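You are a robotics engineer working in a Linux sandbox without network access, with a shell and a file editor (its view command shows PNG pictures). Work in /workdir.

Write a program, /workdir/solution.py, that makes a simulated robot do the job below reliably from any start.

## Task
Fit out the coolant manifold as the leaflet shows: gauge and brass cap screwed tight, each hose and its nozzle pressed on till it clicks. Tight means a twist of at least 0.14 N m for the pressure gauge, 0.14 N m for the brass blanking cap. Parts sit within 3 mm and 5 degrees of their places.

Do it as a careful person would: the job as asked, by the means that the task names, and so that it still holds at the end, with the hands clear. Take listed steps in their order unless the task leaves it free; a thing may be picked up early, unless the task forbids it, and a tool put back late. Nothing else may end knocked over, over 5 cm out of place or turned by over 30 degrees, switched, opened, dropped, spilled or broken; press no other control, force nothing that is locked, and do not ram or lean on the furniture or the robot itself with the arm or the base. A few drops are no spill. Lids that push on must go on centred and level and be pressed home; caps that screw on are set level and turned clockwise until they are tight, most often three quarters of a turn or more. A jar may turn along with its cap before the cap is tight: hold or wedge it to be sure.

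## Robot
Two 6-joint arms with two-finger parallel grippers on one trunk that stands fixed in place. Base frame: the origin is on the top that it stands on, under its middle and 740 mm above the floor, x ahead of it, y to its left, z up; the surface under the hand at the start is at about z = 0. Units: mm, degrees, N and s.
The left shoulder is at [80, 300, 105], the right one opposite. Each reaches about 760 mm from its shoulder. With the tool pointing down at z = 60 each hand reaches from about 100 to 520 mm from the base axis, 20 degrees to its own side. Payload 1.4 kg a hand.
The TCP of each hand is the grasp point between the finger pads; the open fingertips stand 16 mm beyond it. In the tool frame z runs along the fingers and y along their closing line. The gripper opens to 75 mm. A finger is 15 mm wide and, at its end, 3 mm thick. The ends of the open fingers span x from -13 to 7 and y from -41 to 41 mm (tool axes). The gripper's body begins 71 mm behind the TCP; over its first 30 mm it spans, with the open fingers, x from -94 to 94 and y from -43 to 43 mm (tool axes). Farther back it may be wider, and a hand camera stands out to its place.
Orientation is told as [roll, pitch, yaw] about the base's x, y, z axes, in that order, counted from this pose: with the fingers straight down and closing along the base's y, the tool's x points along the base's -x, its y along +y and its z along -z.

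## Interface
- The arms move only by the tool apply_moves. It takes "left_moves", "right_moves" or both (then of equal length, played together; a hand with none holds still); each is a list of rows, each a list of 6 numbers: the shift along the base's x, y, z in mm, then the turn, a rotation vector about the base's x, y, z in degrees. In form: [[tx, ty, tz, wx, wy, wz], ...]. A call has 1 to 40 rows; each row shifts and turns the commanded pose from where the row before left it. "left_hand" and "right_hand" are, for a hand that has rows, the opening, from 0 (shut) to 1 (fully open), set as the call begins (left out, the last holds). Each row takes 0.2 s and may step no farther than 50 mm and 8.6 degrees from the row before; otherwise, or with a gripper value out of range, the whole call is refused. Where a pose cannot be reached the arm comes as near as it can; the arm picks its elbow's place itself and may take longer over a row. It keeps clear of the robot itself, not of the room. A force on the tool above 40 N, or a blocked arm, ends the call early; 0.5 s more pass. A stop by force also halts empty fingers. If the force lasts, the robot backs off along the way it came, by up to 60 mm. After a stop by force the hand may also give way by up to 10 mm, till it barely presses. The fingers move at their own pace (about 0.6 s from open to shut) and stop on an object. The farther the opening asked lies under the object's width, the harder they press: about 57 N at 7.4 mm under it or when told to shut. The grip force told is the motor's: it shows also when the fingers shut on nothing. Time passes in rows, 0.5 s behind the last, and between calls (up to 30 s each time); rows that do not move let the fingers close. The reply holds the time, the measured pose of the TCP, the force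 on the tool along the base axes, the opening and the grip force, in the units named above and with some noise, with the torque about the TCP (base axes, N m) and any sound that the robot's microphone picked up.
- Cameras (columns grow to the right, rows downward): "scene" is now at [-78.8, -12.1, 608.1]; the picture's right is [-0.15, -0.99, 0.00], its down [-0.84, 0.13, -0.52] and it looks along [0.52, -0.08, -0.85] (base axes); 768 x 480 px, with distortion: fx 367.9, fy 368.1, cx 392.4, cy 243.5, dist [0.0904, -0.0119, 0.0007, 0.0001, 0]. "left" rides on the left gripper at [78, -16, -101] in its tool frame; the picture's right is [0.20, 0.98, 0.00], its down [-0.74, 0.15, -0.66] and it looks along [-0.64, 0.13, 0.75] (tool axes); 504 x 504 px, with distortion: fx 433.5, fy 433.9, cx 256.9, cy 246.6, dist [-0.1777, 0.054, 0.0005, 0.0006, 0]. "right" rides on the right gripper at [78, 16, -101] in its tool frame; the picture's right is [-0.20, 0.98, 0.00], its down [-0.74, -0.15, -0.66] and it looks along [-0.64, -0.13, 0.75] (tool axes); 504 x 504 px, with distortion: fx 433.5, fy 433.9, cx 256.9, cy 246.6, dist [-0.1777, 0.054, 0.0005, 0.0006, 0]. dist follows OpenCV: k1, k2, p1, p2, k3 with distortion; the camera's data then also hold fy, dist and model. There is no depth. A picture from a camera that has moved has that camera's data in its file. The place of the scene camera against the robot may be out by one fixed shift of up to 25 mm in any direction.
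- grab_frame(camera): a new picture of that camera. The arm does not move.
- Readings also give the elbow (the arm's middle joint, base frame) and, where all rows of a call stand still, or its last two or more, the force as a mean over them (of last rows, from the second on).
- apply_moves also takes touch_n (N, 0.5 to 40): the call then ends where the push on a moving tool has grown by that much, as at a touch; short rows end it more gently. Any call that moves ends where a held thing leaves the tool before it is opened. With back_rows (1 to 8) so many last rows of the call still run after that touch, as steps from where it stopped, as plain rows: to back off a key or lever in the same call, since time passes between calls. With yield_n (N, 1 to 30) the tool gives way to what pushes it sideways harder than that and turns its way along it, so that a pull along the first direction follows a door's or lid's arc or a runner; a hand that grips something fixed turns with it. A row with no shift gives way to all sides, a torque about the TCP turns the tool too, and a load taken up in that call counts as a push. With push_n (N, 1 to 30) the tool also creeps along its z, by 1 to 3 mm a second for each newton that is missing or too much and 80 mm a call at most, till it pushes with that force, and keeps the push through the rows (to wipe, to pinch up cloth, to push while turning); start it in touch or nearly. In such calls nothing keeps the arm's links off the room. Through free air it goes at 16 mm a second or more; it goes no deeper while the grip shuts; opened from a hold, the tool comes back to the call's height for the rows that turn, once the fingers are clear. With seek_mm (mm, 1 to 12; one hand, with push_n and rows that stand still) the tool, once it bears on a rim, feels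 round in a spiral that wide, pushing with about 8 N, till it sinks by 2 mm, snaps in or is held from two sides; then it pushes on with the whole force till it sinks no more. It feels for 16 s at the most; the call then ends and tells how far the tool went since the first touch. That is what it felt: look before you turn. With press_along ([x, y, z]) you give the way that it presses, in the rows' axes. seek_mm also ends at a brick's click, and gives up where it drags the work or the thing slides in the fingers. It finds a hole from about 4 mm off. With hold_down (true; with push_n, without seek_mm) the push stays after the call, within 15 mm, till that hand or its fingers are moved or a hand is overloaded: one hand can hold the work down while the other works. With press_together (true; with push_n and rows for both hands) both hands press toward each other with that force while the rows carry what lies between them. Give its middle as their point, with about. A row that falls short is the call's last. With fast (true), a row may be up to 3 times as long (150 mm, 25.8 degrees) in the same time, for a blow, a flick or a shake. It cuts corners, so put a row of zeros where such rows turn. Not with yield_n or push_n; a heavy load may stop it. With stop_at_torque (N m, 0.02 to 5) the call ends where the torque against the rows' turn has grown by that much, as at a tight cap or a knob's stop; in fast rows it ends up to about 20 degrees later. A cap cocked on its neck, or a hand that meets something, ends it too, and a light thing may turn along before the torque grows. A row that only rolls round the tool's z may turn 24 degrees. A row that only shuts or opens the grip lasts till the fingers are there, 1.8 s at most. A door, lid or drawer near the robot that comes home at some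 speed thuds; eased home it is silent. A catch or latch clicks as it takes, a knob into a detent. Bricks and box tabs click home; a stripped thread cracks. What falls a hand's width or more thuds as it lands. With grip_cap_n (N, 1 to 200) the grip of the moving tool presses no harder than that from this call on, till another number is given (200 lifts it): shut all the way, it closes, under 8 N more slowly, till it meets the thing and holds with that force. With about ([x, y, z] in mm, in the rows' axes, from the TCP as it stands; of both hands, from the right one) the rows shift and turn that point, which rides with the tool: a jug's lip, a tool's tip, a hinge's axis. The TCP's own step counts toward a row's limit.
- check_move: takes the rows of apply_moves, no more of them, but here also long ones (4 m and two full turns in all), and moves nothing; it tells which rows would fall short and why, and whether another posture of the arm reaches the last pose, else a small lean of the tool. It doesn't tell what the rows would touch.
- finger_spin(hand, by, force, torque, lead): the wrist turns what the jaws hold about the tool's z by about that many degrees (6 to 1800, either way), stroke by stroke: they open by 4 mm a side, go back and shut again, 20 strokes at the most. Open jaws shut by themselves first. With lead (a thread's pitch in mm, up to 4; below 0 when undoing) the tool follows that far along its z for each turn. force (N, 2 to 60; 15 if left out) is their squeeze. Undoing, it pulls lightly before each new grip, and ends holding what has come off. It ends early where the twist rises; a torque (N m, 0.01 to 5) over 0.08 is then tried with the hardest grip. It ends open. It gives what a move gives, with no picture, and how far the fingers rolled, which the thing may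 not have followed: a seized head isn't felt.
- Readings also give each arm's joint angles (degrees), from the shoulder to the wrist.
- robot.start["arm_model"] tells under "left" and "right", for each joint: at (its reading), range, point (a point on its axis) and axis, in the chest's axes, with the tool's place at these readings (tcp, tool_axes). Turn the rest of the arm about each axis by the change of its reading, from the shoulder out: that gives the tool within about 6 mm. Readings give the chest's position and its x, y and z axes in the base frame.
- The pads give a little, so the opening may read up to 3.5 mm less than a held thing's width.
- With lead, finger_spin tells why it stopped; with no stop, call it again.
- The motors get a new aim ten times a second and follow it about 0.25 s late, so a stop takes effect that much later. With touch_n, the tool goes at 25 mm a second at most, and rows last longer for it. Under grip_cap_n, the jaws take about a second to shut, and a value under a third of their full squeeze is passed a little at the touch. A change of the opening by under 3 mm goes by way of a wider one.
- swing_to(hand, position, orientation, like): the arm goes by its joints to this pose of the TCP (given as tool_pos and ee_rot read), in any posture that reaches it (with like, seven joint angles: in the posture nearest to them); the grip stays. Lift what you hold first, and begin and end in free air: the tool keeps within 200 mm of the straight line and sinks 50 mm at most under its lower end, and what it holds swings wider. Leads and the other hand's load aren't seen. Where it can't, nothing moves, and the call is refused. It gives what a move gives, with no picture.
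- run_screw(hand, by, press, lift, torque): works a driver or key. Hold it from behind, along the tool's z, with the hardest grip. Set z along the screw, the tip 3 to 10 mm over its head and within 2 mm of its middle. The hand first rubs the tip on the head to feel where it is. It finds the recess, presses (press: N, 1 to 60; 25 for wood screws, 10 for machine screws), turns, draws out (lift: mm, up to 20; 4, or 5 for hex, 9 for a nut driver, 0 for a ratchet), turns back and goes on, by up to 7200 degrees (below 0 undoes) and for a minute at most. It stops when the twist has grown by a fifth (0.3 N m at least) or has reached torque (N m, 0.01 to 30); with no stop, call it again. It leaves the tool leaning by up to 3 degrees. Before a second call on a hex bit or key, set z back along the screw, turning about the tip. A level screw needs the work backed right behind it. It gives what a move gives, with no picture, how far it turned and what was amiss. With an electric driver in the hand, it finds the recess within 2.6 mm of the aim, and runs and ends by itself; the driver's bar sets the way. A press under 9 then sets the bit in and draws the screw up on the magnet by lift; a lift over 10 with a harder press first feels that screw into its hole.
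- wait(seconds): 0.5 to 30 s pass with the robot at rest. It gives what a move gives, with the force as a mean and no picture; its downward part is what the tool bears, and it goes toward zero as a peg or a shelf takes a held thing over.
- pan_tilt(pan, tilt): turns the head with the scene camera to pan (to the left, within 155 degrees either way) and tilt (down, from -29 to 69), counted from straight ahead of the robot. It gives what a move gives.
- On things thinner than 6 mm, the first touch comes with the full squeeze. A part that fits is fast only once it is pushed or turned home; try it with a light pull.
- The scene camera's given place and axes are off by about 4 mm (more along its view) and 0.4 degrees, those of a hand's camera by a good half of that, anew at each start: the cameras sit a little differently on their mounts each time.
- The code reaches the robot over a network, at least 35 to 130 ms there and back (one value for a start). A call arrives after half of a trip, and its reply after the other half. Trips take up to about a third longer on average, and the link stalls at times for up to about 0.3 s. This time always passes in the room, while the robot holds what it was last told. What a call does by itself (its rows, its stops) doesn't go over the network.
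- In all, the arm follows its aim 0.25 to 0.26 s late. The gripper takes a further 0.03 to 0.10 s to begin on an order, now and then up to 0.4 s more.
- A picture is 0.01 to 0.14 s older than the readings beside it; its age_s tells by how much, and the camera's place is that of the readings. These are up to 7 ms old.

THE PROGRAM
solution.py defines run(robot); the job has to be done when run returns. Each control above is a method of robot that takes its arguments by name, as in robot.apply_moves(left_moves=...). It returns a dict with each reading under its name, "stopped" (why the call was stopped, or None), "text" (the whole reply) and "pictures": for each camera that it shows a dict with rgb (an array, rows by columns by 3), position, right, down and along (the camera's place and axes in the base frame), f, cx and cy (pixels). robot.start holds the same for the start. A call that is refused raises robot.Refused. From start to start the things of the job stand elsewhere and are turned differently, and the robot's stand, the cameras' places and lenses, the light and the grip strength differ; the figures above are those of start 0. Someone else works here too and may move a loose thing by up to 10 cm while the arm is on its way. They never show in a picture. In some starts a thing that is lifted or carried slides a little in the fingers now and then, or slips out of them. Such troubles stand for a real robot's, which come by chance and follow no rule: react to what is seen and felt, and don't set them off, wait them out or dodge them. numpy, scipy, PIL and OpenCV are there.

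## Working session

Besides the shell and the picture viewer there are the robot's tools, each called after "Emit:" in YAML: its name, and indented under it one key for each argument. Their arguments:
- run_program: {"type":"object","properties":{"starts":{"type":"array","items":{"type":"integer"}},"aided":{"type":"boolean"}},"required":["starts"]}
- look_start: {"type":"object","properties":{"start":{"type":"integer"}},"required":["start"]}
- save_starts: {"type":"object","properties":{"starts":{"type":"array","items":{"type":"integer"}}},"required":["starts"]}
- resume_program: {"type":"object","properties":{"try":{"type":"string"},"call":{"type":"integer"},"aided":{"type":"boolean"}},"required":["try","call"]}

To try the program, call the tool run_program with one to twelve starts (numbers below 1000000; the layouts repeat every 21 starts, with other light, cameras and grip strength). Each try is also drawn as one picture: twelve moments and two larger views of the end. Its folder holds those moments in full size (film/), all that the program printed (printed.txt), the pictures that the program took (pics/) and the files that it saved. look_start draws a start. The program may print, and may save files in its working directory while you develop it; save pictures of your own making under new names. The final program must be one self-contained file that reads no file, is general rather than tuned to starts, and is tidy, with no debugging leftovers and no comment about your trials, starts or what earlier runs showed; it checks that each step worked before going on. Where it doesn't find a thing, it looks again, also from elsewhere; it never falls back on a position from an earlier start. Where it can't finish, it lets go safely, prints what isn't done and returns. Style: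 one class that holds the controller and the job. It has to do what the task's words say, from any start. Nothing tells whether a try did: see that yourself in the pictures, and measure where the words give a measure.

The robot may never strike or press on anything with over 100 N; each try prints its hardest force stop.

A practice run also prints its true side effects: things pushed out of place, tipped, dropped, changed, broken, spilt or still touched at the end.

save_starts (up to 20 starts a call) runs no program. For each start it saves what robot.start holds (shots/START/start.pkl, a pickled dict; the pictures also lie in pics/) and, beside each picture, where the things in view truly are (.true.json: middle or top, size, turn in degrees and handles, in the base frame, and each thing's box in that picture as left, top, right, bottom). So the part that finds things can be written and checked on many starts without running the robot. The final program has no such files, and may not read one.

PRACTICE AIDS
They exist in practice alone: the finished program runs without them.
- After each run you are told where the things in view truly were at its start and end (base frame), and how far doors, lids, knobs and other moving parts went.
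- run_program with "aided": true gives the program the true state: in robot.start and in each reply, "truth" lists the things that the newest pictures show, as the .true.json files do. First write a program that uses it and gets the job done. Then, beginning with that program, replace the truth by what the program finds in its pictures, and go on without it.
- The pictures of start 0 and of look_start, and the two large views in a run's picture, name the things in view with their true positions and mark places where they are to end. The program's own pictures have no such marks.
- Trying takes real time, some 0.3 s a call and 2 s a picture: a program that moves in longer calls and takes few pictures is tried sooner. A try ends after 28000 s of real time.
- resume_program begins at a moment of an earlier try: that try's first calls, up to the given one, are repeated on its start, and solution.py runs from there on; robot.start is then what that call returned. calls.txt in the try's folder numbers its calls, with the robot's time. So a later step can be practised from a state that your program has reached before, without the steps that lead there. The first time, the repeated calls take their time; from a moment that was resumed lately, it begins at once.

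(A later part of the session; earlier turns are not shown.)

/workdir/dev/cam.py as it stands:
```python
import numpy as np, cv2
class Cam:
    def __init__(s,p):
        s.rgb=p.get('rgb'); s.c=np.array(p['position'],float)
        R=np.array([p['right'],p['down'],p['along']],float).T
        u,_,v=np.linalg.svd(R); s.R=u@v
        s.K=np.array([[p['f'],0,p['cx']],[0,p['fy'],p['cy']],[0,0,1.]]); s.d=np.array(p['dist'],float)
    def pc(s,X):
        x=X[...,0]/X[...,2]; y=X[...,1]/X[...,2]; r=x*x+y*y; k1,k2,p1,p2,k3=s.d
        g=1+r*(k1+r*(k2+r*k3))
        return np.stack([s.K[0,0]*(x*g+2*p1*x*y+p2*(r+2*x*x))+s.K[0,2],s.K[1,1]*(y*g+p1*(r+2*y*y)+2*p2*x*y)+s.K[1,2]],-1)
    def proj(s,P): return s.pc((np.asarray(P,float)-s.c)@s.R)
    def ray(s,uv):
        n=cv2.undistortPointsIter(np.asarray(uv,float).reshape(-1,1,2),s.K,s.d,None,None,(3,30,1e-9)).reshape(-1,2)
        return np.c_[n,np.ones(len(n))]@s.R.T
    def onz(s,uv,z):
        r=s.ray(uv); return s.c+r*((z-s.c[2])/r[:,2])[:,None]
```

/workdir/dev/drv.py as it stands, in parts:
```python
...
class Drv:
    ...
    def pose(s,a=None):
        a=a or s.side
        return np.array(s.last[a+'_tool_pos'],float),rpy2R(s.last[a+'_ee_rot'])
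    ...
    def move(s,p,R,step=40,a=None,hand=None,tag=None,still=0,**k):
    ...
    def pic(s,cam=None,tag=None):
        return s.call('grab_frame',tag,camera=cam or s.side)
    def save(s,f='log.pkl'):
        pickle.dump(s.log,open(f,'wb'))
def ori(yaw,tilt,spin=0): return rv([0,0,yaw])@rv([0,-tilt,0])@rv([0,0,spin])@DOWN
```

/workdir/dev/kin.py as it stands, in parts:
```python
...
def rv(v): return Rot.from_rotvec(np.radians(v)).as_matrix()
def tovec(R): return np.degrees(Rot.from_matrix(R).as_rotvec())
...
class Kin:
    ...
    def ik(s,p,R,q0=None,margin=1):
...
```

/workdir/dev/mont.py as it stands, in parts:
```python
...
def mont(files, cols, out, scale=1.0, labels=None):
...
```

View /workdir/tmp/a.png

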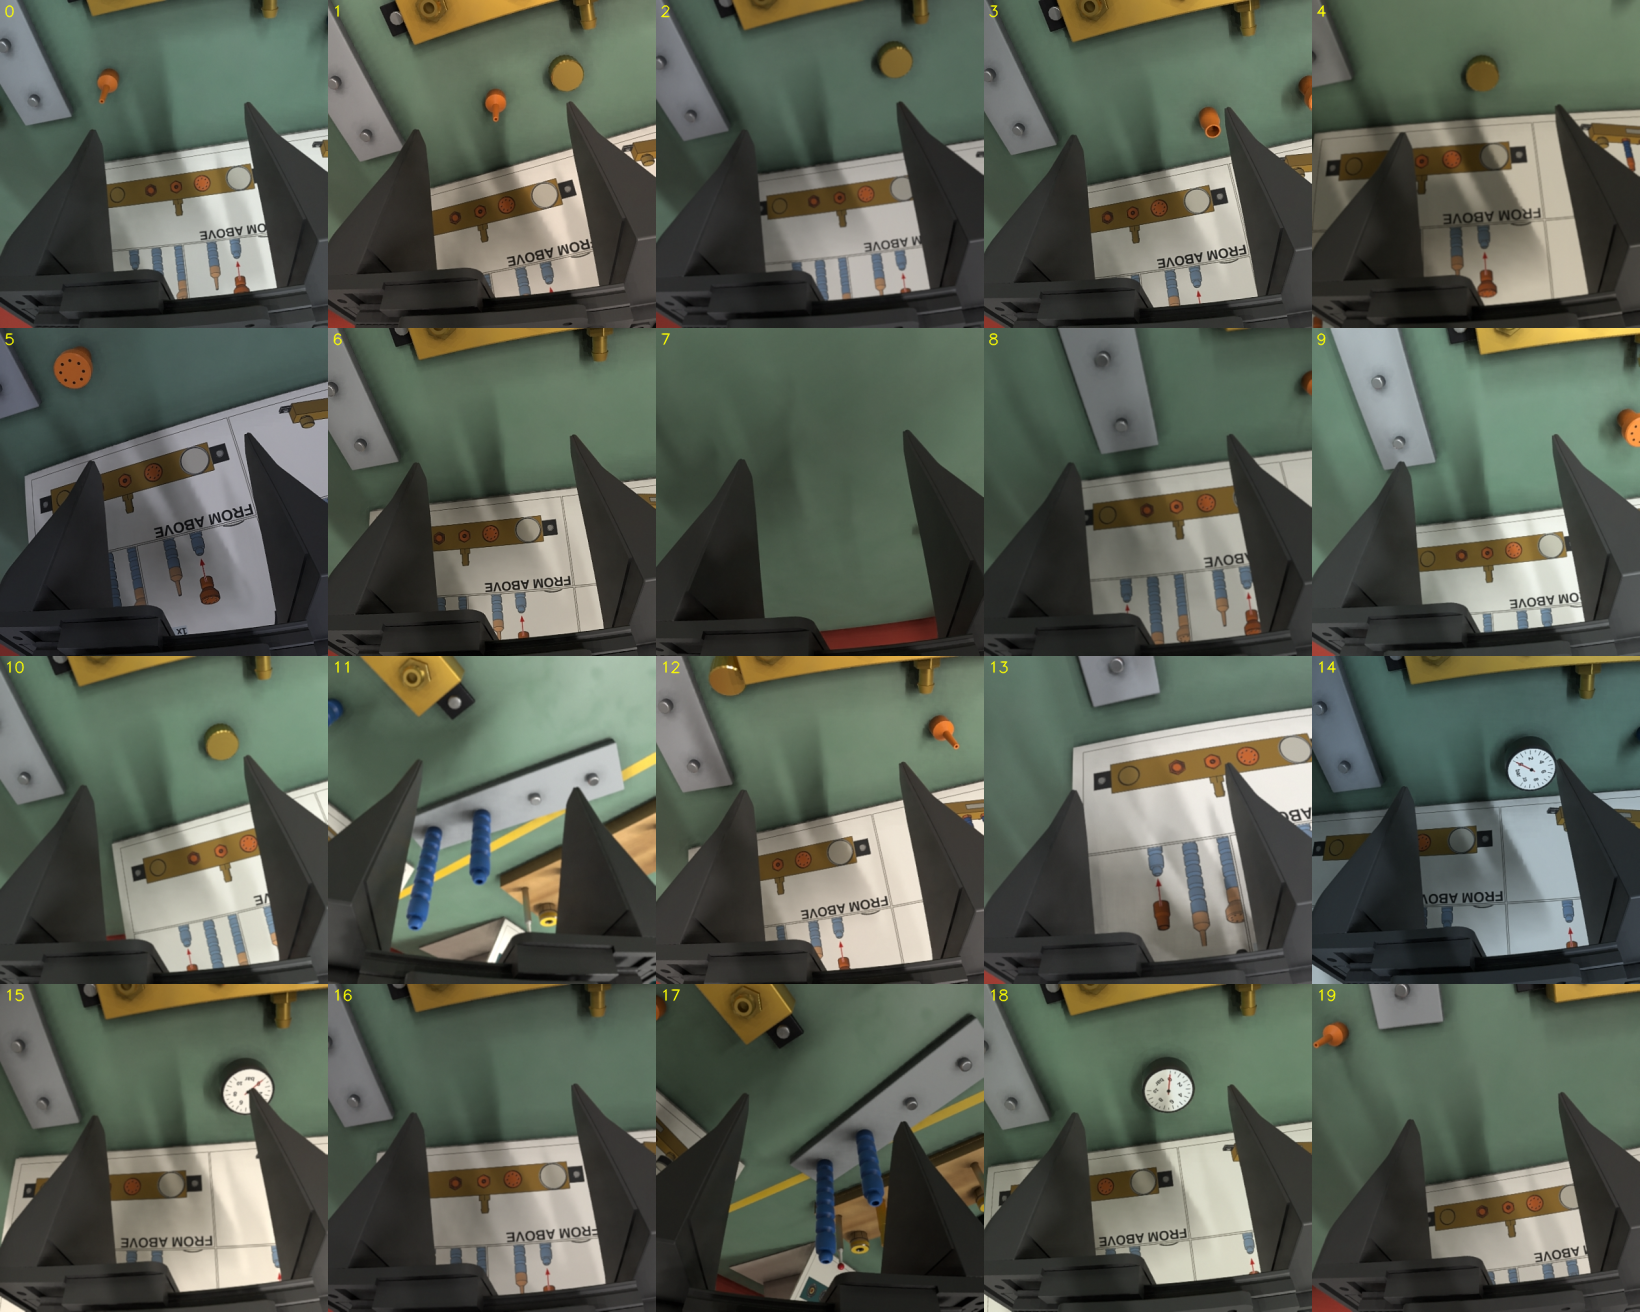

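```bash
cd /workdir; cat > dev/man0.py <<'E'
import sys,pickle; sys.path.insert(0,'/workdir/dev')
from cam import *; from kin import *
from scipy import ndimage as ni
def find(p):
    c=Cam(p); im=cv2.GaussianBlur(p['rgb'].astype(np.float32),(0,0),.7)+4
    A=np.log(im[...,0]/im[...,1]);B=np.log(im[...,2]/im[...,1])
    brass=((B<-.6)&(A>0)&(A<.45)).astype(np.float32); org=((B<-.4)&(A>.5)).astype(np.float32)
    lab,n=ni.label(org); cs=np.array(ni.center_of_mass(org,lab,range(1,n+1)))[:,::-1]
    P=c.onz(cs,37); best=(0,)
    for i in range(n):
        for j in range(i):
            d=P[i]-P[j]; L=np.linalg.norm(d)
            if abs(L-84)>9: continue
            m=(P[i]+P[j])/2
            if np.linalg.norm(P-m,axis=1).min()>7: continue
            u=c.proj(m+np.outer(np.linspace(-115,115,40),d/L)-[0,0,8]).astype(int)
            s=brass[np.clip(u[:,1],0,479),np.clip(u[:,0],0,767)].mean()
            a=np.degrees(np.arctan2(d[1],d[0]))-90; a=(a+90)%180-90
            if s>best[0]: best=(s,m[:2],a)
    return best
if __name__=='__main__':
    for i in range(20): print(i,find(pickle.load(open(f'shots/{i}/start.pkl','rb'))['pictures']['scene']))
E
python3 dev/man0.py
cat > solution.py <<'E'
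import sys,os,time
sys.path.insert(0,'/workdir/dev')
from drv import *
from man0 import find
def run(robot):
    s,m,a=find(robot.start['pictures']['scene'])
    side='right' if m[1]<0 else 'left'
    d=Drv(robot,side); K=Kin(robot.start,side); rng=np.random.default_rng(int(abs(m[0]*100)))
    M=rv([0,0,a]); m=np.r_[m,0]
    p,R=d.pose(); d.move(p+[-30,0,50],ori(0,20))
    n=0
    while n<36:
        loc=np.array([rng.uniform(-130,30),rng.uniform(-110,70),rng.uniform(85,190)])
        p=m+M@loc; R=ori(a+rng.uniform(-50,50),rng.uniform(-15,30),rng.uniform(-80,80)*(rng.random()<.5))
        q,e=K.ik(p,R,margin=4)
        if e>.5 or np.hypot(p[0]-60,abs(p[1])-300)<150: continue
        c=p+R@[78,0,-101]; v=R.T@(m+[0,0,30]-c); v/=np.linalg.norm(v)
        if v@[-.64,0,.75]<np.cos(np.radians(22)) or v@[-.74,0,-.66]>0.1 or c[2]<150: continue
        p0,R0=d.cmd[side]
        if any(K.ik(p0+(p-p0)*t,rv(tovec(R@R0.T)*t)@R0,q)[1]>1 for t in (.25,.5,.75)) and n: continue
        d.move(p,R); d.pic(); n+=1
    d.pic('scene')
    d.save()
E
```

```text
0 (np.float32(0.725), array([ 347.11015865, -208.90956424]), np.float64(-0.14714787141342356))
1 (np.float32(0.75), array([ 332.32531357, -202.97866089]), np.float64(0.12285065382066307))
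2 (np.float32(0.725), array([ 354.52933604, -240.02502295]), np.float64(0.24591345515418084))
3 (np.float32(0.75), array([ 325.69887973, -228.20148056]), np.float64(0.2548729188582257))
4 (np.float32(0.75), array([ 307.17565039, -219.10502207]), np.float64(0.22209069851541585))
5 (np.float32(0.725), array([ 280.20456272, -205.46293199]), np.float64(0.5389803292957538))
6 (np.float32(0.75), array([ 344.00100469, -239.18594342]), np.float64(0.8137350737790996))
7 (np.float32(0.75), array([ 299.02829907, -231.55604995]), np.float64(-0.14167847061180794))
8 (np.float32(0.775), array([ 348.8390623 , -108.11746538]), np.float64(0.7205223674897638))
9 (np.float32(0.75), array([ 342.62900329, -159.44997977]), np.float64(-0.21221299225275914))
10 (np.float32(0.75), array([ 343.55626931, -220.41057903]), np.float64(-0.18170392685365755))
11 (np.float32(0.725), array([276.75676531, 167.19759133]), np.float64(-44.88458054522104))
12 (np.float32(0.775), array([ 325.88366836, -216.26065698]), np.float64(0.15309639349079873))
13 (np.float32(0.75), array([ 227.94545418, -131.19250724]), np.float64(0.2518413410633684))
14 (np.float32(0.775), array([ 344.21828115, -212.49116603]), np.float64(-0.4060958550614515))
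15 (np.float32(0.75), array([ 348.43049803, -198.27032576]), np.float64(0.5570506897352203))
16 (np.float32(0.725), array([ 329.98138975, -204.87475762]), np.float64(0.035451839946887276))
17 (np.float32(0.75), array([306.16115452, 186.96510447]), np.float64(-45.43167134944488))
18 (np.float32(0.775), array([ 322.59194718, -231.32237004]), np.float64(-0.21288355019888172))
19 (np.float32(0.775), array([ 346.3445734 , -140.42736789]), np.float64(0.2729806653267275))
```

Emit:
run_program:
  starts: [0,14,18,17]
  aided: true

```text
start 0: the program ran to its end; ended at 69 s after 74 calls; force stops 0; side effects: none; picture: runs/004_start0/film.png
truly, at the start (base frame, mm): pressure gauge middle [188.0, -225.0, 17.0], turned 12.0 degrees; brass blanking cap middle [420.0, -483.0, 8.0], turned -177.0 degrees; long coolant hose middle [432.0, 16.0, 63.0], turned -67.0 degrees; medium coolant hose middle [383.0, -5.0, 49.0], turned -67.0 degrees; short coolant hose middle [399.0, -161.0, 25.0], turned 22.0 degrees; needle nozzle middle [420.0, -353.0, 20.0], turned 165.0 degrees; shower nozzle middle [306.0, -199.0, 16.0], turned 20.0 degrees; wide nozzle middle [198.0, -289.0, 14.0], turned 86.0 degrees; yellow collet middle [419.0, 182.0, 23.0], turned -90.0 degrees; blue collet middle [363.0, 182.0, 23.0], turned -90.0 degrees; blue collet middle [307.0, 182.0, 23.0], turned -90.0 degrees; knurled collet nut middle [255.0, 289.0, 11.0], turned -90.0 degrees; nozzle peg board middle [340.0, -425.0, 9.0], turned -90.0 degrees; ball stylus middle [419.0, 128.0, 47.0], turned -90.0 degrees; spot drill middle [363.0, 128.0, 43.0], turned -90.0 degrees; collet block middle [335.0, 155.0, 9.0], turned -90.0 degrees
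truly, at the end (base frame, mm): pressure gauge middle [188.0, -225.0, 17.0], turned 12.0 degrees; brass blanking cap middle [420.0, -483.0, 8.0], turned -177.0 degrees; long coolant hose middle [432.0, 16.0, 63.0], turned -67.0 degrees; medium coolant hose middle [383.0, -5.0, 49.0], turned -67.0 degrees; short coolant hose middle [399.0, -161.0, 25.0], turned 22.0 degrees; needle nozzle middle [420.0, -353.0, 20.0], turned 165.0 degrees; shower nozzle middle [306.0, -199.0, 16.0], turned 20.0 degrees; wide nozzle middle [198.0, -289.0, 14.0], turned 86.0 degrees; yellow collet middle [419.0, 182.0, 23.0], turned -90.0 degrees; blue collet middle [363.0, 182.0, 23.0], turned -90.0 degrees; blue collet middle [307.0, 182.0, 23.0], turned -90.0 degrees; knurled collet nut middle [255.0, 289.0, 11.0], turned -90.0 degrees; ball stylus middle [419.0, 128.0, 47.0], turned -90.0 degrees; spot drill middle [363.0, 128.0, 43.0], turned -90.0 degrees; knurled collet nut middle [255.0, 363.0, 11.0], turned -90.0 degrees; collet block middle [335.0, 155.0, 9.0], turned -90.0 degrees
oves t=50.9 p=[262.6, -261.1, 130.9] r=[-3.9, -22.4, 41.4] F=[0.0, 0.8, 1.7] M=[0.0, 0.03, -0.03] o=75.0 g=0.0 stop=None ["right joints allow a turn about the tool's z of: [170.0, -90.0]"] pics=[]
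    err [-0.8  0.9  0.1] [-0.1 -0.1 -0.3]
56 apply_moves t=52.3 p=[247.9, -174.8, 146.8] r=[0.2, -10.8, 18.6] F=[-0.3, -0.2, -0.7] M=[0.01, -0.01, 0.02] o=75.0 g=0.0 stop=None ["right joints allow a turn about the tool's z of: [110.0, -140.0]"] pics=[]
    err [-3.  -0.8 -1.4] [ 0.3 -0.2  0.2]
58 apply_moves t=53.7 p=[219.2, -171.3, 166.9] r=[0.0, -16.8, -9.3] F=[-0.2, -0.2, 0.2] M=[0.04, -0.01, 0.02] o=75.0 g=0.0 stop=None ["right joints allow a turn about the tool's z of: [70.0, -190.0]"] pics=[]
    err [ 0.5  1.3 -0.6] [-0.  -0.1  0.2]
60 apply_moves t=56.4 p=[323.6, -220.1, 96.3] r=[8.2, 4.1, 64.8] F=[-2.5, -0.9, -0.9] M=[0.01, -0.02, -0.02] o=75.0 g=0.1 stop=None ["right joints allow a turn about the tool's z of: [170.0, -70.0]"] pics=[]
    err [-3.3  1.6 -1.4] [-0.1 -0.1 -0.1]
62 apply_moves t=57.6 p=[341.4, -199.3, 87.2] r=[-7.4, -11.8, 68.4] F=[0.1, -0.2, 0.0] M=[0.02, 0.02, 0.01] o=75.0 g=0.0 stop=None ["right joints allow a turn about the tool's z of: [170.0, -70.0]"] pics=[]
    err [-0.2  1.  -0.1] [0.1 0.3 0.2]
64 apply_moves t=59.6 p=[219.1, -285.1, 145.1] r=[-0.3, -29.7, 18.8] F=[-0.3, 0.4, 0.6] M=[-0.04, -0.05, -0.02] o=75.0 g=0.0 stop=None ["right joints allow a turn about the tool's z of: [140.0, -110.0]"] pics=[]
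    err [ 0.4  0.4 -3.3] [-0.1 -0.5  0.2]
66 apply_moves t=60.9 p=[228.3, -189.7, 116.5] r=[-0.2, -14.2, 14.0] F=[-0.7, -1.2, -0.8] M=[0.01, 0.06, 0.05] o=75.0 g=0.0 stop=None ["right joints allow a turn about the tool's z of: [100.0, -150.0]"] pics=[]
    err [-5.  -3.1 -5.8] [-0.3  0.4  0. ]
68 apply_moves t=64.4 p=[320.4, -158.3, 114.2] r=[-0.6, 0.0, -91.5] F=[-1.4, -0.6, -1.5] M=[0.02, 0.0, 0.03] o=75.0 g=0.2 stop=None ["right joints allow a turn about the tool's z of: [0.0, -240.0]"] pics=[]
    err [-3.1  0.2 -1.3] [-0.1  0.   0.6]
70 apply_moves t=67.2 p=[227.6, -221.7, 126.8] r=[0.5, -28.9, -12.5] F=[0.2, 1.2, -1.0] M=[0.01, 0.01, -0.03] o=75.0 g=0.1 stop=None ["right joints allow a turn about the tool's z of: [80.0, -190.0]"] pics=[]
    err [-0.3  1.2 -0.3] [ 0.4 -0.2 -0.2]
72 apply_moves t=69.1 p=[330.1, -237.6, 109.5] r=[-0.8, -0.5, 25.3] F=[-2.0, 0.5, -1.3] M=[-0.03, -0.03, -0.03] o=75.0 g=0.1 stop=None ["right joints allow a turn about the tool's z of: [130.0, -110.0]"] pics=[]
    err [-2.1 -1.6 -0.8] [-0.3 -0.1  0. ]

start 14: the program ran to its end; ended at 75 s after 74 calls; force stops 0; side effects: none; picture: runs/004_start14/film.png
truly, at the start (base frame, mm): pressure gauge middle [433.0, -264.0, 17.0], turned 11.0 degrees; brass blanking cap middle [172.0, -329.0, 8.0], turned -42.0 degrees; long coolant hose middle [366.0, -28.0, 63.0], turned -118.0 degrees; medium coolant hose middle [319.0, -3.0, 49.0], turned -118.0 degrees; short coolant hose middle [423.0, -161.0, 25.0], turned 123.0 degrees; needle nozzle middle [223.0, -220.0, 20.0], turned 109.0 degrees; shower nozzle middle [284.0, -318.0, 16.0], turned 69.0 degrees; wide nozzle middle [249.0, -117.0, 14.0], turned 86.0 degrees; yellow collet middle [419.0, 182.0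, 23.0], turned -90.0 degrees; blue collet middle [363.0, 182.0, 23.0], turned -90.0 degrees; blue collet middle [307.0, 182.0, 23.0], turned -90.0 degrees; coolant manifold leaflet middle [574.0, -293.0, 133.0], turned -91.0 degrees; knurled collet nut middle [255.0, 289.0, 11.0], turned -90.0 degrees; nozzle peg board middle [340.0, -425.0, 9.0], turned -90.0 degrees; ball stylus middle [419.0, 128.0, 47.0], turned -90.0 degrees; knurled collet nut middle [255.0, 363.0, 11.0], turned -90.0 degrees
truly, at the end (base frame, mm): pressure gauge middle [433.0, -264.0, 17.0], turned 11.0 degrees; brass blanking cap middle [172.0, -329.0, 8.0], turned -42.0 degrees; long coolant hose middle [366.0, -28.0, 63.0], turned -118.0 degrees; medium coolant hose middle [319.0, -3.0, 49.0], turned -118.0 degrees; short coolant hose middle [423.0, -161.0, 25.0], turned 123.0 degrees; needle nozzle middle [223.0, -220.0, 20.0], turned 109.0 degrees; shower nozzle middle [284.0, -318.0, 16.0], turned 69.0 degrees; wide nozzle middle [249.0, -117.0, 14.0], turned 86.0 degrees; yellow collet middle [419.0, 182.0, 23.0], turned -90.0 degrees; blue collet middle [363.0, 182.0, 23.0], turned -90.0 degrees; blue collet middle [307.0, 182.0, 23.0], turned -90.0 degrees; knurled collet nut middle [255.0, 289.0, 11.0], turned -90.0 degrees; ball stylus middle [419.0, 128.0, 47.0], turned -90.0 degrees; knurled collet nut middle [255.0, 363.0, 11.0], turned -90.0 degrees; spot drill middle [363.0, 128.0, 43.0], turned -90.0 degrees; collet block middle [335.0, 155.0, 9.0], turned -90.0 degrees
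.4] r=[-5.3, -0.4, 17.8] F=[-2.2, 0.9, -1.1] M=[-0.03, 0.0, -0.03] o=75.1 g=0.2 stop=None ["right joints allow a turn about the tool's z of: [120.0, -120.0]"] pics=[]
    err [ 4.2 22.2  6.5] [ -4.5  -5.1 -18. ]
56 apply_moves t=60.8 p=[235.9, -237.1, 131.2] r=[-3.7, -13.5, -0.4] F=[1.8, 0.0, 1.0] M=[0.01, 0.05, 0.0] o=75.1 g=0.0 stop=None ["right joints allow a turn about the tool's z of: [100.0, -160.0]"] pics=[]
    err [ 5.2 21.8  7.6] [ -1.4  -2.4 -18.6]
58 apply_moves t=62.0 p=[252.1, -230.5, 104.4] r=[-1.1, -15.6, -16.1] F=[0.8, -0.6, -0.3] M=[0.02, 0.01, 0.04] o=75.1 g=0.1 stop=None ["right joints allow a turn about the tool's z of: [80.0, -170.0]"] pics=[]
    err [ 4.1 22.4  8.5] [ -1.3  -1.8 -18.8]
60 apply_moves t=63.5 p=[286.5, -150.9, 128.8] r=[-8.7, 6.7, -33.2] F=[-1.8, -1.3, -1.9] M=[-0.01, -0.03, 0.01] o=75.1 g=0.1 stop=None ["right joints allow a turn about the tool's z of: [60.0, -190.0]"] pics=[]
    err [ 3.5 19.7  7.1] [ -9.3   0.4 -16.7]
62 apply_moves t=65.3 p=[270.1, -161.4, 172.2] r=[8.7, -17.0, -61.0] F=[-0.7, 0.7, 1.2] M=[0.04, -0.01, 0.03] o=75.1 g=0.0 stop=None ["right joints allow a turn about the tool's z of: [20.0, -230.0]"] pics=[]
    err [ 5.  23.1  7.8] [  1.1   1.1 -18.9]
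64 apply_moves t=66.9 p=[353.5, -174.4, 112.3] r=[-7.8, 3.3, -44.6] F=[-2.4, -0.9, -1.5] M=[0.02, -0.06, -0.02] o=75.1 g=0.0 stop=None ["right joints allow a turn about the tool's z of: [50.0, -190.0]"] pics=[]
    err [ 3.5 22.1  7.1] [ -8.2   1.9 -17.2]
66 apply_moves t=68.2 p=[295.8, -217.7, 171.5] r=[-3.8, -7.2, -32.9] F=[1.5, 0.4, 1.6] M=[0.06, 0.01, -0.04] o=75.1 g=0.0 stop=None ["right joints allow a turn about the tool's z of: [70.0, -180.0]"] pics=[]
    err [ 5.7 23.   7.3] [ -4.4  -0.6 -18.8]
68 apply_moves t=70.6 p=[311.7, -287.8, 145.3] r=[1.0, -21.7, 26.4] F=[0.0, 0.5, 1.0] M=[-0.02, 0.01, -0.03] o=75.1 g=0.0 stop=None ["right joints allow a turn about the tool's z of: [150.0, -90.0]"] pics=[]
    err [ 3.3 22.1  7.6] [  1.6  -0.6 -19.2]
70 apply_moves t=73.1 p=[295.2, -159.4, 113.9] r=[-0.1, -18.4, -37.5] F=[0.0, -0.5, -0.5] M=[0.01, 0.04, 0.01] o=75.1 g=0.1 stop=None ["right joints allow a turn about the tool's z of: [40.0, -200.0]"] pics=[]
    err [ 3.8 22.   6.5] [ -0.9  -1.4 -18.7]
72 apply_moves t=74.7 p=[296.3, -136.3, 132.2] r=[4.8, -30.3, -66.5] F=[-2.5, -2.5, -1.2] M=[0.03, 0.03, 0.03] o=75.1 g=0.2 stop=None ["right joints allow a turn about the tool's z of: [0.0, -240.0]"] pics=[]
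    err [ 2.8 21.6  7.2] [  1.6  -4.  -18.4]

start 18: the program ran to its end; ended at 69 s after 74 calls; force stops 0; side effects: none; picture: runs/004_start18/film.png
truly, at the start (base frame, mm): pressure gauge middle [428.0, -287.0, 17.0], turned -58.0 degrees; brass blanking cap middle [137.0, -271.0, 8.0], turned 148.0 degrees; long coolant hose middle [357.0, -46.0, 63.0], turned -111.0 degrees; medium coolant hose middle [306.0, -27.0, 49.0], turned -111.0 degrees; short coolant hose middle [273.0, -292.0, 25.0], turned 94.0 degrees; needle nozzle middle [249.0, -128.0, 20.0], turned 88.0 degrees; wide nozzle middle [201.0, -372.0, 14.0], turned 119.0 degrees; yellow collet middle [419.0, 182.0, 23.0], turned -90.0 degrees; blue collet middle [363.0, 182.0, 23.0], turned -90.0 degrees; blue collet middle [307.0, 182.0, 23.0], turned -90.0 degrees; knurled collet nut middle [255.0, 289.0, 11.0], turned -90.0 degrees; nozzle peg board middle [340.0, -425.0, 9.0], turned -90.0 degrees; ball stylus middle [419.0, 128.0, 47.0], turned -90.0 degrees; spot drill middle [363.0, 128.0, 43.0], turned -90.0 degrees; knurled collet nut middle [255.0, 363.0, 11.0], turned -90.0 degrees; collet block middle [335.0, 155.0, 9.0], turned -90.0 degrees
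truly, at the end (base frame, mm): pressure gauge middle [428.0, -287.0, 17.0], turned -58.0 degrees; brass blanking cap middle [137.0, -271.0, 8.0], turned 148.0 degrees; long coolant hose middle [357.0, -46.0, 63.0], turned -111.0 degrees; medium coolant hose middle [306.0, -27.0, 49.0], turned -111.0 degrees; short coolant hose middle [273.0, -292.0, 25.0], turned 94.0 degrees; needle nozzle middle [249.0, -128.0, 20.0], turned 88.0 degrees; shower nozzle middle [292.0, -520.0, 16.0], turned 144.0 degrees; wide nozzle middle [201.0, -372.0, 14.0], turned 119.0 degrees; yellow collet middle [419.0, 182.0, 23.0], turned -90.0 degrees; blue collet middle [363.0, 182.0, 23.0], turned -90.0 degrees; blue collet middle [307.0, 182.0, 23.0], turned -90.0 degrees; knurled collet nut middle [255.0, 289.0, 11.0], turned -90.0 degrees; ball stylus middle [419.0, 128.0, 47.0], turned -90.0 degrees; spot drill middle [363.0, 128.0, 43.0], turned -90.0 degrees; knurled collet nut middle [255.0, 363.0, 11.0], turned -90.0 degrees; collet block middle [335.0, 155.0, 9.0], turned -90.0 degrees
ply_moves t=52.9 p=[242.0, -184.4, 113.6] r=[0.1, 4.9, -36.7] F=[-2.7, -0.8, -1.6] M=[-0.04, -0.08, -0.04] o=74.8 g=0.1 stop=None ["right joints allow a turn about the tool's z of: [60.0, -190.0]"] pics=[]
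    err [-0.5 -1.  -0.5] [-0.  -0.2 -0.3]
56 apply_moves t=55.0 p=[290.6, -313.6, 95.2] r=[0.2, 1.0, 19.3] F=[0.4, -1.0, -0.8] M=[0.01, 0.02, 0.01] o=74.8 g=0.0 stop=None ["right joints allow a turn about the tool's z of: [150.0, -100.0]"] pics=[]
    err [0.8 0.2 0.7] [ 0.1  0.2 -0.1]
58 apply_moves t=56.2 p=[261.1, -205.0, 119.7] r=[0.2, -3.1, 10.9] F=[-1.7, -1.0, -0.9] M=[0.07, -0.01, 0.02] o=74.8 g=0.0 stop=None ["right joints allow a turn about the tool's z of: [110.0, -140.0]"] pics=[]
    err [ 2.4 -2.2 -0.2] [0.2 0.2 0.2]
60 apply_moves t=58.6 p=[289.6, -290.3, 140.5] r=[-16.0, -19.2, 79.6] F=[-0.1, 1.0, -0.4] M=[-0.02, 0.0, -0.05] o=74.8 g=0.1 stop=None ["right joints allow a turn about the tool's z of: [210.0, -40.0]"] pics=[]
    err [ 1.6 -1.3  1.5] [-0.2  0.  -0.2]
62 apply_moves t=60.3 p=[244.3, -338.3, 145.9] r=[-3.7, -4.5, 45.2] F=[0.5, -0.2, 0.1] M=[0.02, -0.02, 0.04] o=74.8 g=0.1 stop=None ["right joints allow a turn about the tool's z of: [180.0, -70.0]"] pics=[]
    err [0.4 0.3 0.2] [ 0.1 -0.1  0.3]
64 apply_moves t=61.9 p=[287.5, -298.4, 102.2] r=[-0.1, -19.4, 15.0] F=[0.6, 0.4, -0.2] M=[0.01, 0.03, 0.02] o=74.8 g=0.1 stop=None ["right joints allow a turn about the tool's z of: [140.0, -110.0]"] pics=[]
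    err [-0.3 -1.   1.7] [-0.1  0.1  0.1]
66 apply_moves t=63.3 p=[230.9, -255.8, 169.9] r=[-12.8, -21.3, 26.5] F=[0.0, -1.1, -1.1] M=[0.03, -0.02, 0.03] o=74.8 g=0.1 stop=None ["right joints allow a turn about the tool's z of: [130.0, -130.0]"] pics=[]
    err [-0.8  1.3 -2.4] [0.3 0.1 0.2]
68 apply_moves t=64.5 p=[266.1, -245.4, 179.1] r=[-10.2, -1.9, 37.9] F=[-1.5, -0.8, -1.0] M=[0.02, 0.0, -0.03] o=74.8 g=0.1 stop=None ["right joints allow a turn about the tool's z of: [140.0, -110.0]"] pics=[]
    err [-1.8 -1.3 -0.4] [-0.1 -0.1 -0. ]
70 apply_moves t=65.7 p=[232.5, -240.3, 101.9] r=[-10.6, -5.3, 53.5] F=[1.8, 0.8, 1.3] M=[-0.02, 0.0, 0.0] o=74.8 g=0.0 stop=None ["right joints allow a turn about the tool's z of: [160.0, -100.0]"] pics=[]
    err [ 0.7 -1.8  2.3] [-0.2 -0.1 -0.4]
72 apply_moves t=68.4 p=[251.1, -214.6, 152.4] r=[-0.1, -0.3, -24.3] F=[-0.8, -0.9, -1.1] M=[-0.01, -0.03, 0.03] o=74.8 g=0.1 stop=None ["right joints allow a turn about the tool's z of: [80.0, -170.0]"] pics=[]
    err [ 2.3 -0.9  0.4] [-0.3 -0.1  0.1]

start 17: the program ran to its end; ended at 71 s after 74 calls; force stops 0; side effects: none; picture: runs/004_start17/film.png
truly, at the start (base frame, mm): pressure gauge middle [311.0, 330.0, 17.0], turned -108.0 degrees; brass blanking cap middle [233.0, 277.0, 8.0], turned 93.0 degrees; long coolant hose middle [520.0, 325.0, 63.0], turned -121.0 degrees; medium coolant hose middle [474.0, 353.0, 49.0], turned -121.0 degrees; short coolant hose middle [237.0, 374.0, 25.0], turned -166.0 degrees; needle nozzle middle [389.0, 164.0, 20.0], turned -169.0 degrees; shower nozzle middle [149.0, 178.0, 16.0], turned -125.0 degrees; wide nozzle middle [-8.0, 196.0, 14.0], turned 106.0 degrees; hose peg board middle [451.0, 367.0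, 9.0], turned -121.0 degrees; spot drill middle [559.0, 400.0, 43.0], turned -135.0 degrees; edge finder middle [480.0, 479.0, 45.0], turned -135.0 degrees; ball stylus middle [599.0, 360.0, 47.0], turned -135.0 degrees; collet block middle [559.0, 438.0, 9.0], turned -135.0 degrees; blue collet middle [558.0, 477.0, 23.0], turned -135.0 degrees; yellow collet middle [518.0, 517.0, 23.0], turned -135.0 degrees; coolant manifold leaflet middle [471.0, 23.0, 133.0], turned -133.0 degrees
truly, at the end (base frame, mm): pressure gauge middle [311.0, 330.0, 17.0], turned -108.0 degrees; brass blanking cap middle [233.0, 277.0, 8.0], turned 93.0 degrees; short coolant hose middle [237.0, 374.0, 25.0], turned -166.0 degrees; needle nozzle middle [389.0, 164.0, 20.0], turned -169.0 degrees; shower nozzle middle [149.0, 178.0, 16.0], turned -125.0 degrees; wide nozzle middle [-8.0, 196.0, 14.0], turned 106.0 degrees; nozzle peg board middle [152.0, 25.0, 9.0], turned -135.0 degrees; coolant manifold leaflet middle [471.0, 23.0, 133.0], turned -133.0 degrees; hose peg board middle [451.0, 367.0, 9.0], turned -121.0 degrees
0.1  0.   0.1]
54 apply_moves t=58.6 p=[266.3, 255.0, 130.3] r=[0.3, 9.4, -27.1] F=[-2.0, -0.3, -1.2] M=[0.01, -0.03, 0.04] o=74.8 g=0.0 stop=None ["left joints allow a turn about the tool's z of: [110.0, -140.0]"] pics=[]
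    err [ 1.  -1.1 -0.7] [ 0.1 -0.3  0.2]
56 apply_moves t=60.0 p=[256.5, 125.0, 114.2] r=[-0.1, -7.1, -2.7] F=[-0.6, 1.4, -0.7] M=[0.04, 0.02, -0.07] o=74.8 g=0.1 stop=None ["left joints allow a turn about the tool's z of: [160.0, -80.0]"] pics=[]
    err [-0.   0.7 -0.1] [-0.1  0.2 -0.1]
58 apply_moves t=61.5 p=[229.3, 279.3, 117.6] r=[0.5, -7.8, -30.8] F=[-1.1, -0.1, -1.1] M=[0.03, -0.05, 0.03] o=74.8 g=0.0 stop=None ["left joints allow a turn about the tool's z of: [100.0, -160.0]"] pics=[]
    err [ 2.  -0.2  0. ] [ 0.5 -0.2  0.4]
60 apply_moves t=63.3 p=[277.5, 147.2, 137.7] r=[-0.9, -0.3, 12.2] F=[-1.6, 1.0, -1.6] M=[-0.03, -0.03, -0.02] o=74.8 g=0.1 stop=None ["left joints allow a turn about the tool's z of: [170.0, -70.0]"] pics=[]
    err [ 2.4  3.  -2.2] [0.3 0.1 0.3]
62 apply_moves t=64.7 p=[260.2, 223.9, 109.3] r=[-1.1, 11.2, -11.9] F=[-0.3, -0.6, 0.0] M=[0.01, 0.02, 0.05] o=74.8 g=0.0 stop=None ["left joints allow a turn about the tool's z of: [130.0, -120.0]"] pics=[]
    err [ 2.4  0.8 -0.7] [ 0.1 -0.4  0. ]
64 apply_moves t=66.5 p=[251.4, 233.3, 156.9] r=[-0.1, -2.7, -51.9] F=[-0.1, 0.0, -1.5] M=[0.01, -0.02, 0.04] o=74.8 g=0.1 stop=None ["left joints allow a turn about the tool's z of: [90.0, -160.0]"] pics=[]
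    err [ 1.2 -0.1 -2.7] [0.1 0.2 0.5]
66 apply_moves t=67.8 p=[248.8, 218.6, 178.4] r=[0.0, -15.0, -36.4] F=[1.2, -1.0, 0.8] M=[0.01, 0.03, -0.02] o=74.8 g=0.0 stop=None ["left joints allow a turn about the tool's z of: [110.0, -140.0]"] pics=[]
    err [ 0.7  0.6 -1.6] [0.2 0.3 0. ]
68 apply_moves t=69.0 p=[196.7, 167.8, 101.2] r=[3.0, -17.4, -17.7] F=[1.3, -1.3, 1.4] M=[0.02, 0.04, -0.02] o=74.8 g=0.0 stop=None ["left joints allow a turn about the tool's z of: [170.0, -90.0]"] pics=[]
    err [ 2.6 -0.8 -0.6] [-0.4 -0.   0.1]
70 apply_moves t=70.0 p=[184.2, 196.5, 132.7] r=[0.1, -14.3, -13.9] F=[-1.6, -0.3, -1.9] M=[-0.03, -0.09, 0.05] o=74.8 g=0.1 stop=None ["left joints allow a turn about the tool's z of: [160.0, -100.0]"] pics=[]
    err [ 0.2 -0.8 -1.9] [0.1 0.1 0. ]
72 apply_moves t=71.0 p=[195.7, 147.7, 111.4] r=[0.8, -2.4, -7.7] F=[-0.8, 1.8, -1.2] M=[-0.04, 0.01, 0.0] o=74.8 g=0.2 stop=None ["left joints allow a turn about the tool's z of: [170.0, -80.0]"] pics=[]
    err [-1.6  1.8  0.2] [0.6 0.1 0.3]
```

```bash
cd /workdir; python3 - <<'E'
import re
L=open('runs/004_start14/printed.txt').read().split('\n')
for i in range(1,len(L),2):
    v=[float(x) for x in re.findall(r'-?\d+\.\d*',L[i])]
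    if v and max(map(abs,v))>9:
        print('\n'.join(L[i-3:i+3])); break
import pickle
L=pickle.load(open('runs/004_start14/log.pkl','rb'))
print(L[i][1]['text'] if 0 else '')
E
head -5 runs/004_start14/calls.txt | cut -c1-300
```

```text
48 apply_moves t=50.9 p=[234.0, -183.1, 115.1] r=[0.1, -28.1, -40.7] F=[1.3, 0.8, 0.4] M=[-0.02, 0.02, 0.05] o=75.1 g=0.1 stop=None ["right joints allow a turn about the tool's z of: [30.0, -220.0]"] pics=[]
    err [-0.   0.2  1. ] [0.3 0.2 0.1]
50 apply_moves t=53.5 p=[223.8, -255.0, 95.5] r=[-6.8, -18.2, 23.3] F=[-1.4, 0.9, -1.1] M=[0.03, 0.03, -0.03] o=75.1 g=0.0 stop=None ["right hand out of reach, approached as far as the arm can: row 9 (row 9: the arm would meet the robot's body; short by 5.0 mm and 4.0 degrees)", "right joints allow a turn about the tool's z of: [130.0, -110.0]"] pics=[]
    err [ 4.5 20.6  7.8] [  1.3  -3.7 -18.8]
52 apply_moves t=56.5 p=[233.3, -127.4, 122.1] r=[-3.4, -9.6, -62.0] F=[-0.2, -0.1, 0.1] M=[0.03, -0.01, 0.02] o=75.1 g=0.1 stop=None ["right joints allow a turn about the tool's z of: [10.0, -230.0]"] pics=[]
    err [ 4.1 19.5  5.6] [ -3.9   1.3 -18.6]

1 1.2 s apply_moves
2 3.5 s apply_moves
3 3.6 s grab_frame
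4 7.0 s apply_moves
5 7.1 s grab_frame
```

```bash
cd /workdir; cat > dev/vis.py <<'E'
import numpy as np, cv2
from types import SimpleNamespace as Bag
from kin import *
def unit(v): return v/np.maximum(np.linalg.norm(v,axis=-1,keepdims=True),1e-9)
def ramp(x,a,b): return np.clip((x-a)/(b-a),0,1)
def make_view(p):
    u,_,v=np.linalg.svd(np.array([p['right'],p['down'],p['along']],float).T)
    rgb=p['rgb'].astype(np.float32)
    s=rgb[::4,::4].reshape(-1,3)+4
    a,b=np.log(s[:,0]/s[:,1]),np.log(s[:,2]/s[:,1])
    g=(a<-.05)&(a>-.5)&(b<.03)&(b>-.4)&(a+b<-.2)&(s[:,1]>45)
    if g.sum()>300:
        a0,b0=np.median(a[g]),np.median(b[g])
        rgb=rgb*np.float32(np.exp([-.21-a0,0,-.16-b0])*110/np.median(s[g,1]))
    soft=cv2.GaussianBlur(rgb,(0,0),.6)+5
    a,b,l=np.log(soft[...,0]/soft[...,1]),np.log(soft[...,2]/soft[...,1]),np.log(soft.mean(2))
    maps=dict(
      table=ramp(-a,.03,.12)*ramp(a,-.6,-.45)*ramp(-b,-.02,.06)*ramp(b,-.5,-.35),
      blue=ramp(b,.2,.4)*ramp(-a,.25,.45),
      orange=ramp(a,.38,.52)*ramp(-b,.25,.45),
      brass=ramp(-b,.4,.65)*ramp(-a,-.52,-.38)*ramp(a,-.15,-.05),
      white=ramp(l,4.5,4.9)*ramp(-abs(b),-.45,-.25)*ramp(-abs(a),-.2,-.12),
      dark=5.5-l, light=l-3)
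    return Bag(rgb=rgb,maps=maps,c=np.array(p['position'],float),R=u@v,K=np.array([[p['f'],0,p['cx']],[0,p['fy'],p['cy']],[0,0,1.]]),dist=np.array(p['dist'],float))
def pixel(v,X):
    z=np.maximum(X[...,2],1); x=X[...,0]/z; y=X[...,1]/z; r=np.minimum(x*x+y*y,2); k1,k2,p1,p2,k3=v.dist
    g=1+r*(k1+r*(k2+r*k3))
    return np.stack([v.K[0,0]*(x*g+2*p1*x*y+p2*(r+2*x*x))+v.K[0,2],v.K[1,1]*(y*g+p1*(r+2*y*y)+2*p2*x*y)+v.K[1,2]],-1)
def project(v,P): return pixel(v,(P-v.c)@v.R)
def sample(img,uv):
    uv=uv.astype(np.float32); sh=uv.shape[:-1]; uv=uv.reshape(-1,sh[-1],2)
    return cv2.remap(img,uv,None,cv2.INTER_LINEAR,borderMode=cv2.BORDER_CONSTANT).reshape(sh+img.shape[2:])
def find_edges(v,uv,n,inside,outside,reach):
    t=np.arange(-reach-3,reach+3.01,.5); line=uv[:,None]+n[:,None]*t[None,:,None]
    def win(m):
        c=np.cumsum(np.pad(sample(v.maps[m],line),((0,0),(1,0))),1); w=(c[:,5:]-c[:,:-5])/5
        return w[:,:-8],w[:,8:]
    a,b=win(inside); sc=a-b
    if outside: sc=np.minimum(sc,win(outside)[1])
    tt=t[6:-6]; k=np.argmax(sc*(1-.3*(tt/reach)**2),1); q=sc[np.arange(len(k)),k]; off=tt[k]
    s=np.arange(-2.5,2.51,.5)
    for _ in range(2):
        c=sample(v.rgb,uv[:,None]+n[:,None]*(off[:,None]+s)[...,None])
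        ci,co=c[:,:2].mean(1),c[:,-2:].mean(1); d=ci-co
        al=np.clip(((c-co[:,None])*d[:,None]).sum(2)/((d*d).sum(1)[:,None]+1e-3),0,1)
        g=np.diff(al,axis=1).clip(max=0)**2+1e-9
        off=off+np.clip((g*(s[1:]-.25)).sum(1)/g.sum(1),-1,1)
    e=uv+n*off[:,None]; h,w=v.rgb.shape[:2]
    q=q*((e>4).all(1)&(e[:,0]<w-5)&(e[:,1]<h-5))
    return off,q
def segment(a,b,out,n):
    t=(np.arange(n)+.5)[:,None]/n; a=np.array(a,float); b=np.array(b,float)
    return np.c_[a+(b-a)*t,np.tile(unit(b-a),(n,1)),np.tile(out,(n,1))]
def ring(c,r,n):
    a=np.arange(n)*2*np.pi/n; o=np.c_[np.cos(a),np.sin(a),0*a]
    return np.c_[np.array(c)+r*o,np.cross([0,0,1],o),o]
def prism(xy,z0,z1,eye,step):
    out=[]; m=len(xy)
    for i in range(m):
        a,b=xy[i],xy[(i+1)%m]; d=b-a; o=unit(np.array([d[1],-d[0],0])); front=(eye[:2]-a)@o[:2]>0
        z=z0 if front else z1
        out.append(segment([*a,z],[*b,z],o+[0,0,-1 if front else 1],step[i]))
    return np.vstack(out)
DIM=dict(L=122.6,W=19.4,H=29,zb=0,sp=42,zs=43.4,rs=3,np=100,zn=39.4,rn=3.3,Rh=10.5,zh=34,la=40,l0=9,l1=19,yb=129,zt=6,rt=4.2)
def manifold_edges(eye,D=DIM):
    D=Bag(**D); G=[]
    box=np.array([[-D.W,-D.L],[D.W,-D.L],[D.W,D.L],[-D.W,D.L]])
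    G.append(('brass','table',.5,prism(box,D.zb,D.H,eye,[8,50,8,50])))
    a=np.arange(6)*np.pi/3
    G.append(('orange',None,.5,np.vstack([prism(np.c_[D.Rh*np.cos(a),y+D.Rh*np.sin(a)],D.H,D.zh,eye,[3]*6) for y in (-D.sp,0,D.sp)])))
    G.append(('dark',None,.25,np.vstack([ring([0,y,D.zs],D.rs,12) for y in (-D.sp,0,D.sp)]+[ring([0,y,D.zn],D.rn,12) for y in (-D.np,D.np)])))
    x=-D.W
    if eye[0]<-60: G.append(('white','brass',.3,np.vstack([segment([x,-D.la,D.l0],[x,D.la,D.l0],[0,0,-1],20),segment([x,-D.la,D.l1],[x,D.la,D.l1],[0,0,1],20),segment([x,-D.la,D.l0],[x,-D.la,D.l1],[0,-1,0],3),segment([x,D.la,D.l0],[x,D.la,D.l1],[0,1,0],3)])))
    return G
def match(v,G,R,t,reach):
    out=[]
    for ins,outs,need,E in G:
        P=E[:,:3]@R.T+t; uv=project(v,P); tg=unit(project(v,P+.1*E[:,3:6]@R.T)-uv); n=np.c_[-tg[:,1],tg[:,0]]
        n*=np.where(((project(v,P+.1*E[:,6:]@R.T)-uv)*n).sum(1)<0,-1,1)[:,None]
        off,q=find_edges(v,uv,n,ins,outs,reach)
        out.append(np.c_[E[:,:3],uv+n*off[:,None],n,q>need])
    return np.vstack(out)
def coarse(v,R,t,span):
    y=np.arange(-115,116,10.); pts=[(np.array([[x,b,29] for b in y for x in (-14,14)]+[[-19,b,5] for b in y]),'brass',1),
      (np.array([[x,b+d,36] for b in (-42,0,42) for x in (-5,0,5) for d in (-5,0,5)]),'orange',2),
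      (np.array([[27,b,29] for b in y]+[[-27,b,0] for b in y]),'brass',-1),(np.array([[x,b,29] for x in (-10,0,10) for b in (-130,130)]),'brass',-2)]
    g=np.arange(-span,span+1,4.); sh=np.stack(np.meshgrid(g,g),-1).reshape(-1,2); best=(-1e9,)
    for roll in (-6,-3,0,3,6):
        w=Bag(**vars(v)); w.R=v.R@rv([0,0,roll])
        s=sum(k*sample(v.maps[m],project(w,P@R.T+t)[None]+sh[:,None]).sum(1) for P,m,k in pts)
        i=s.argmax()
        if s[i]>best[0]: best=(s[i],w.R@rv(np.degrees([sh[i,1]/v.K[0,0],-sh[i,0]/v.K[0,0],0])))
    v.R=best[1]; return best[0]
def moved(v,e):
    w=Bag(**vars(v)); w.c=v.c+e[:3]; w.R=rv(e[3:])@v.R; return w
def resid(v,M,R,t): return ((project(v,M[:,:3]@R.T+t)-M[:,3:5])*M[:,5:7]).sum(1)
def fit_cam(v,R,t,D=DIM,reaches=(14,10,6,4,3,2)):
    for reach in reaches:
        M=match(v,manifold_edges(R.T@(v.c-t),D),R,t,reach); M=M[M[:,7]>0]
        for it in range(3):
            r=resid(v,M,R,t); J=np.stack([(resid(moved(v,e*.01),M,R,t)-r)/.01 for e in np.eye(6)],1)
            w=1/(1+(r/(reach/4))**2); H=J.T@(J*w[:,None])+np.diag([.01]*3+[.1]*3)*reach
            v=moved(v,-np.linalg.solve(H,J.T@(w*r)))
    return v,M,resid(v,M,R,t),H
def draw(v,M,R,t,s=2):
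    im=cv2.resize(np.clip(v.rgb[...,::-1],0,255).astype(np.uint8),None,fx=s,fy=s,interpolation=cv2.INTER_CUBIC)
    for p in project(v,M[:,:3]@R.T+t): cv2.circle(im,tuple(np.int32((p+.5)*s)),1,(255,0,255),-1)
    for p in M[:,3:5]: cv2.circle(im,tuple(np.int32((p+.5)*s)),1,(0,255,0),-1)
    return im
E
cat > dev/t1.py <<'E'
import sys,pickle,time; sys.path.insert(0,'/workdir/dev')
from vis import *; from man0 import find; from mont import *
np.set_printoptions(precision=2,suppress=True,linewidth=160)
L=pickle.load(open('runs/004_start0/log.pkl','rb'))
R=np.eye(3); t=np.array([340.9,-219.8,0]); ims=[]
for i,(tag,r) in enumerate(L):
    if tag!='grab_frame' or 'right' not in r['pictures']: continue
    v=make_view(r['pictures']['right']); c0,R0=v.c,v.R; t0=time.time()
    s=coarse(v,R,t,80); v,M,res,H=fit_cam(v,R,t)
    print(i,round(s),len(M),round(np.median(abs(res)),2),v.c-c0,tovec(v.R@R0.T),np.sqrt(np.diag(np.linalg.inv(H)))*.5,round(time.time()-t0,2))
    ims.append(draw(v,M,R,t))
    if len(ims)>=10: break
mont(ims[:4],2,'tmp/a.png',.8)
E
python3 dev/t1.py
```

```text
3 123 206 0.42 [-12.95   5.45  -2.3 ] [-0.78 -5.23  1.14] [0.97 0.26 0.46 0.09 0.28 0.03] 0.04
5 111 221 0.28 [-9.5   7.79 -7.92] [ 0.82 -5.43  0.48] [0.51 0.71 0.4  0.13 0.14 0.11] 0.04
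7 116 223 0.3 [-6.08  1.31 -7.39] [ 0.5  -6.16  0.69] [0.54 0.74 0.67 0.1  0.17 0.13] 0.05
9 116 237 0.26 [-11.57   1.89 -10.92] [-0.67 -6.37  0.58] [0.73 1.11 0.67 0.15 0.18 0.14] 0.05
11 110 229 0.25 [-11.55   3.84  -5.22] [ 0.48 -5.88  0.68] [0.52 0.36 0.39 0.08 0.14 0.07] 0.05
13 93 172 0.25 [-9.5   5.48 -8.96] [ 0.38 -5.95  0.5 ] [0.55 0.48 0.52 0.1  0.17 0.1 ] 0.04
15 94 127 0.21 [-11.49   0.39  -3.44] [-0.56 -4.91  1.34] [0.55 0.53 0.54 0.18 0.19 0.07] 0.04
17 114 214 0.26 [-7.5   2.44 -7.81] [ 0.96 -6.15  1.07] [0.52 0.44 0.41 0.09 0.15 0.08] 0.04
19 100 190 0.3 [-13.59  -0.42  -9.56] [ 1.61 -6.16  1.28] [0.89 1.41 0.77 0.21 0.21 0.18] 0.04
21 111 229 0.19 [-12.65   7.98  -6.52] [ 0.97 -5.61  0.52] [0.88 0.61 0.66 0.12 0.18 0.09] 0.04
```

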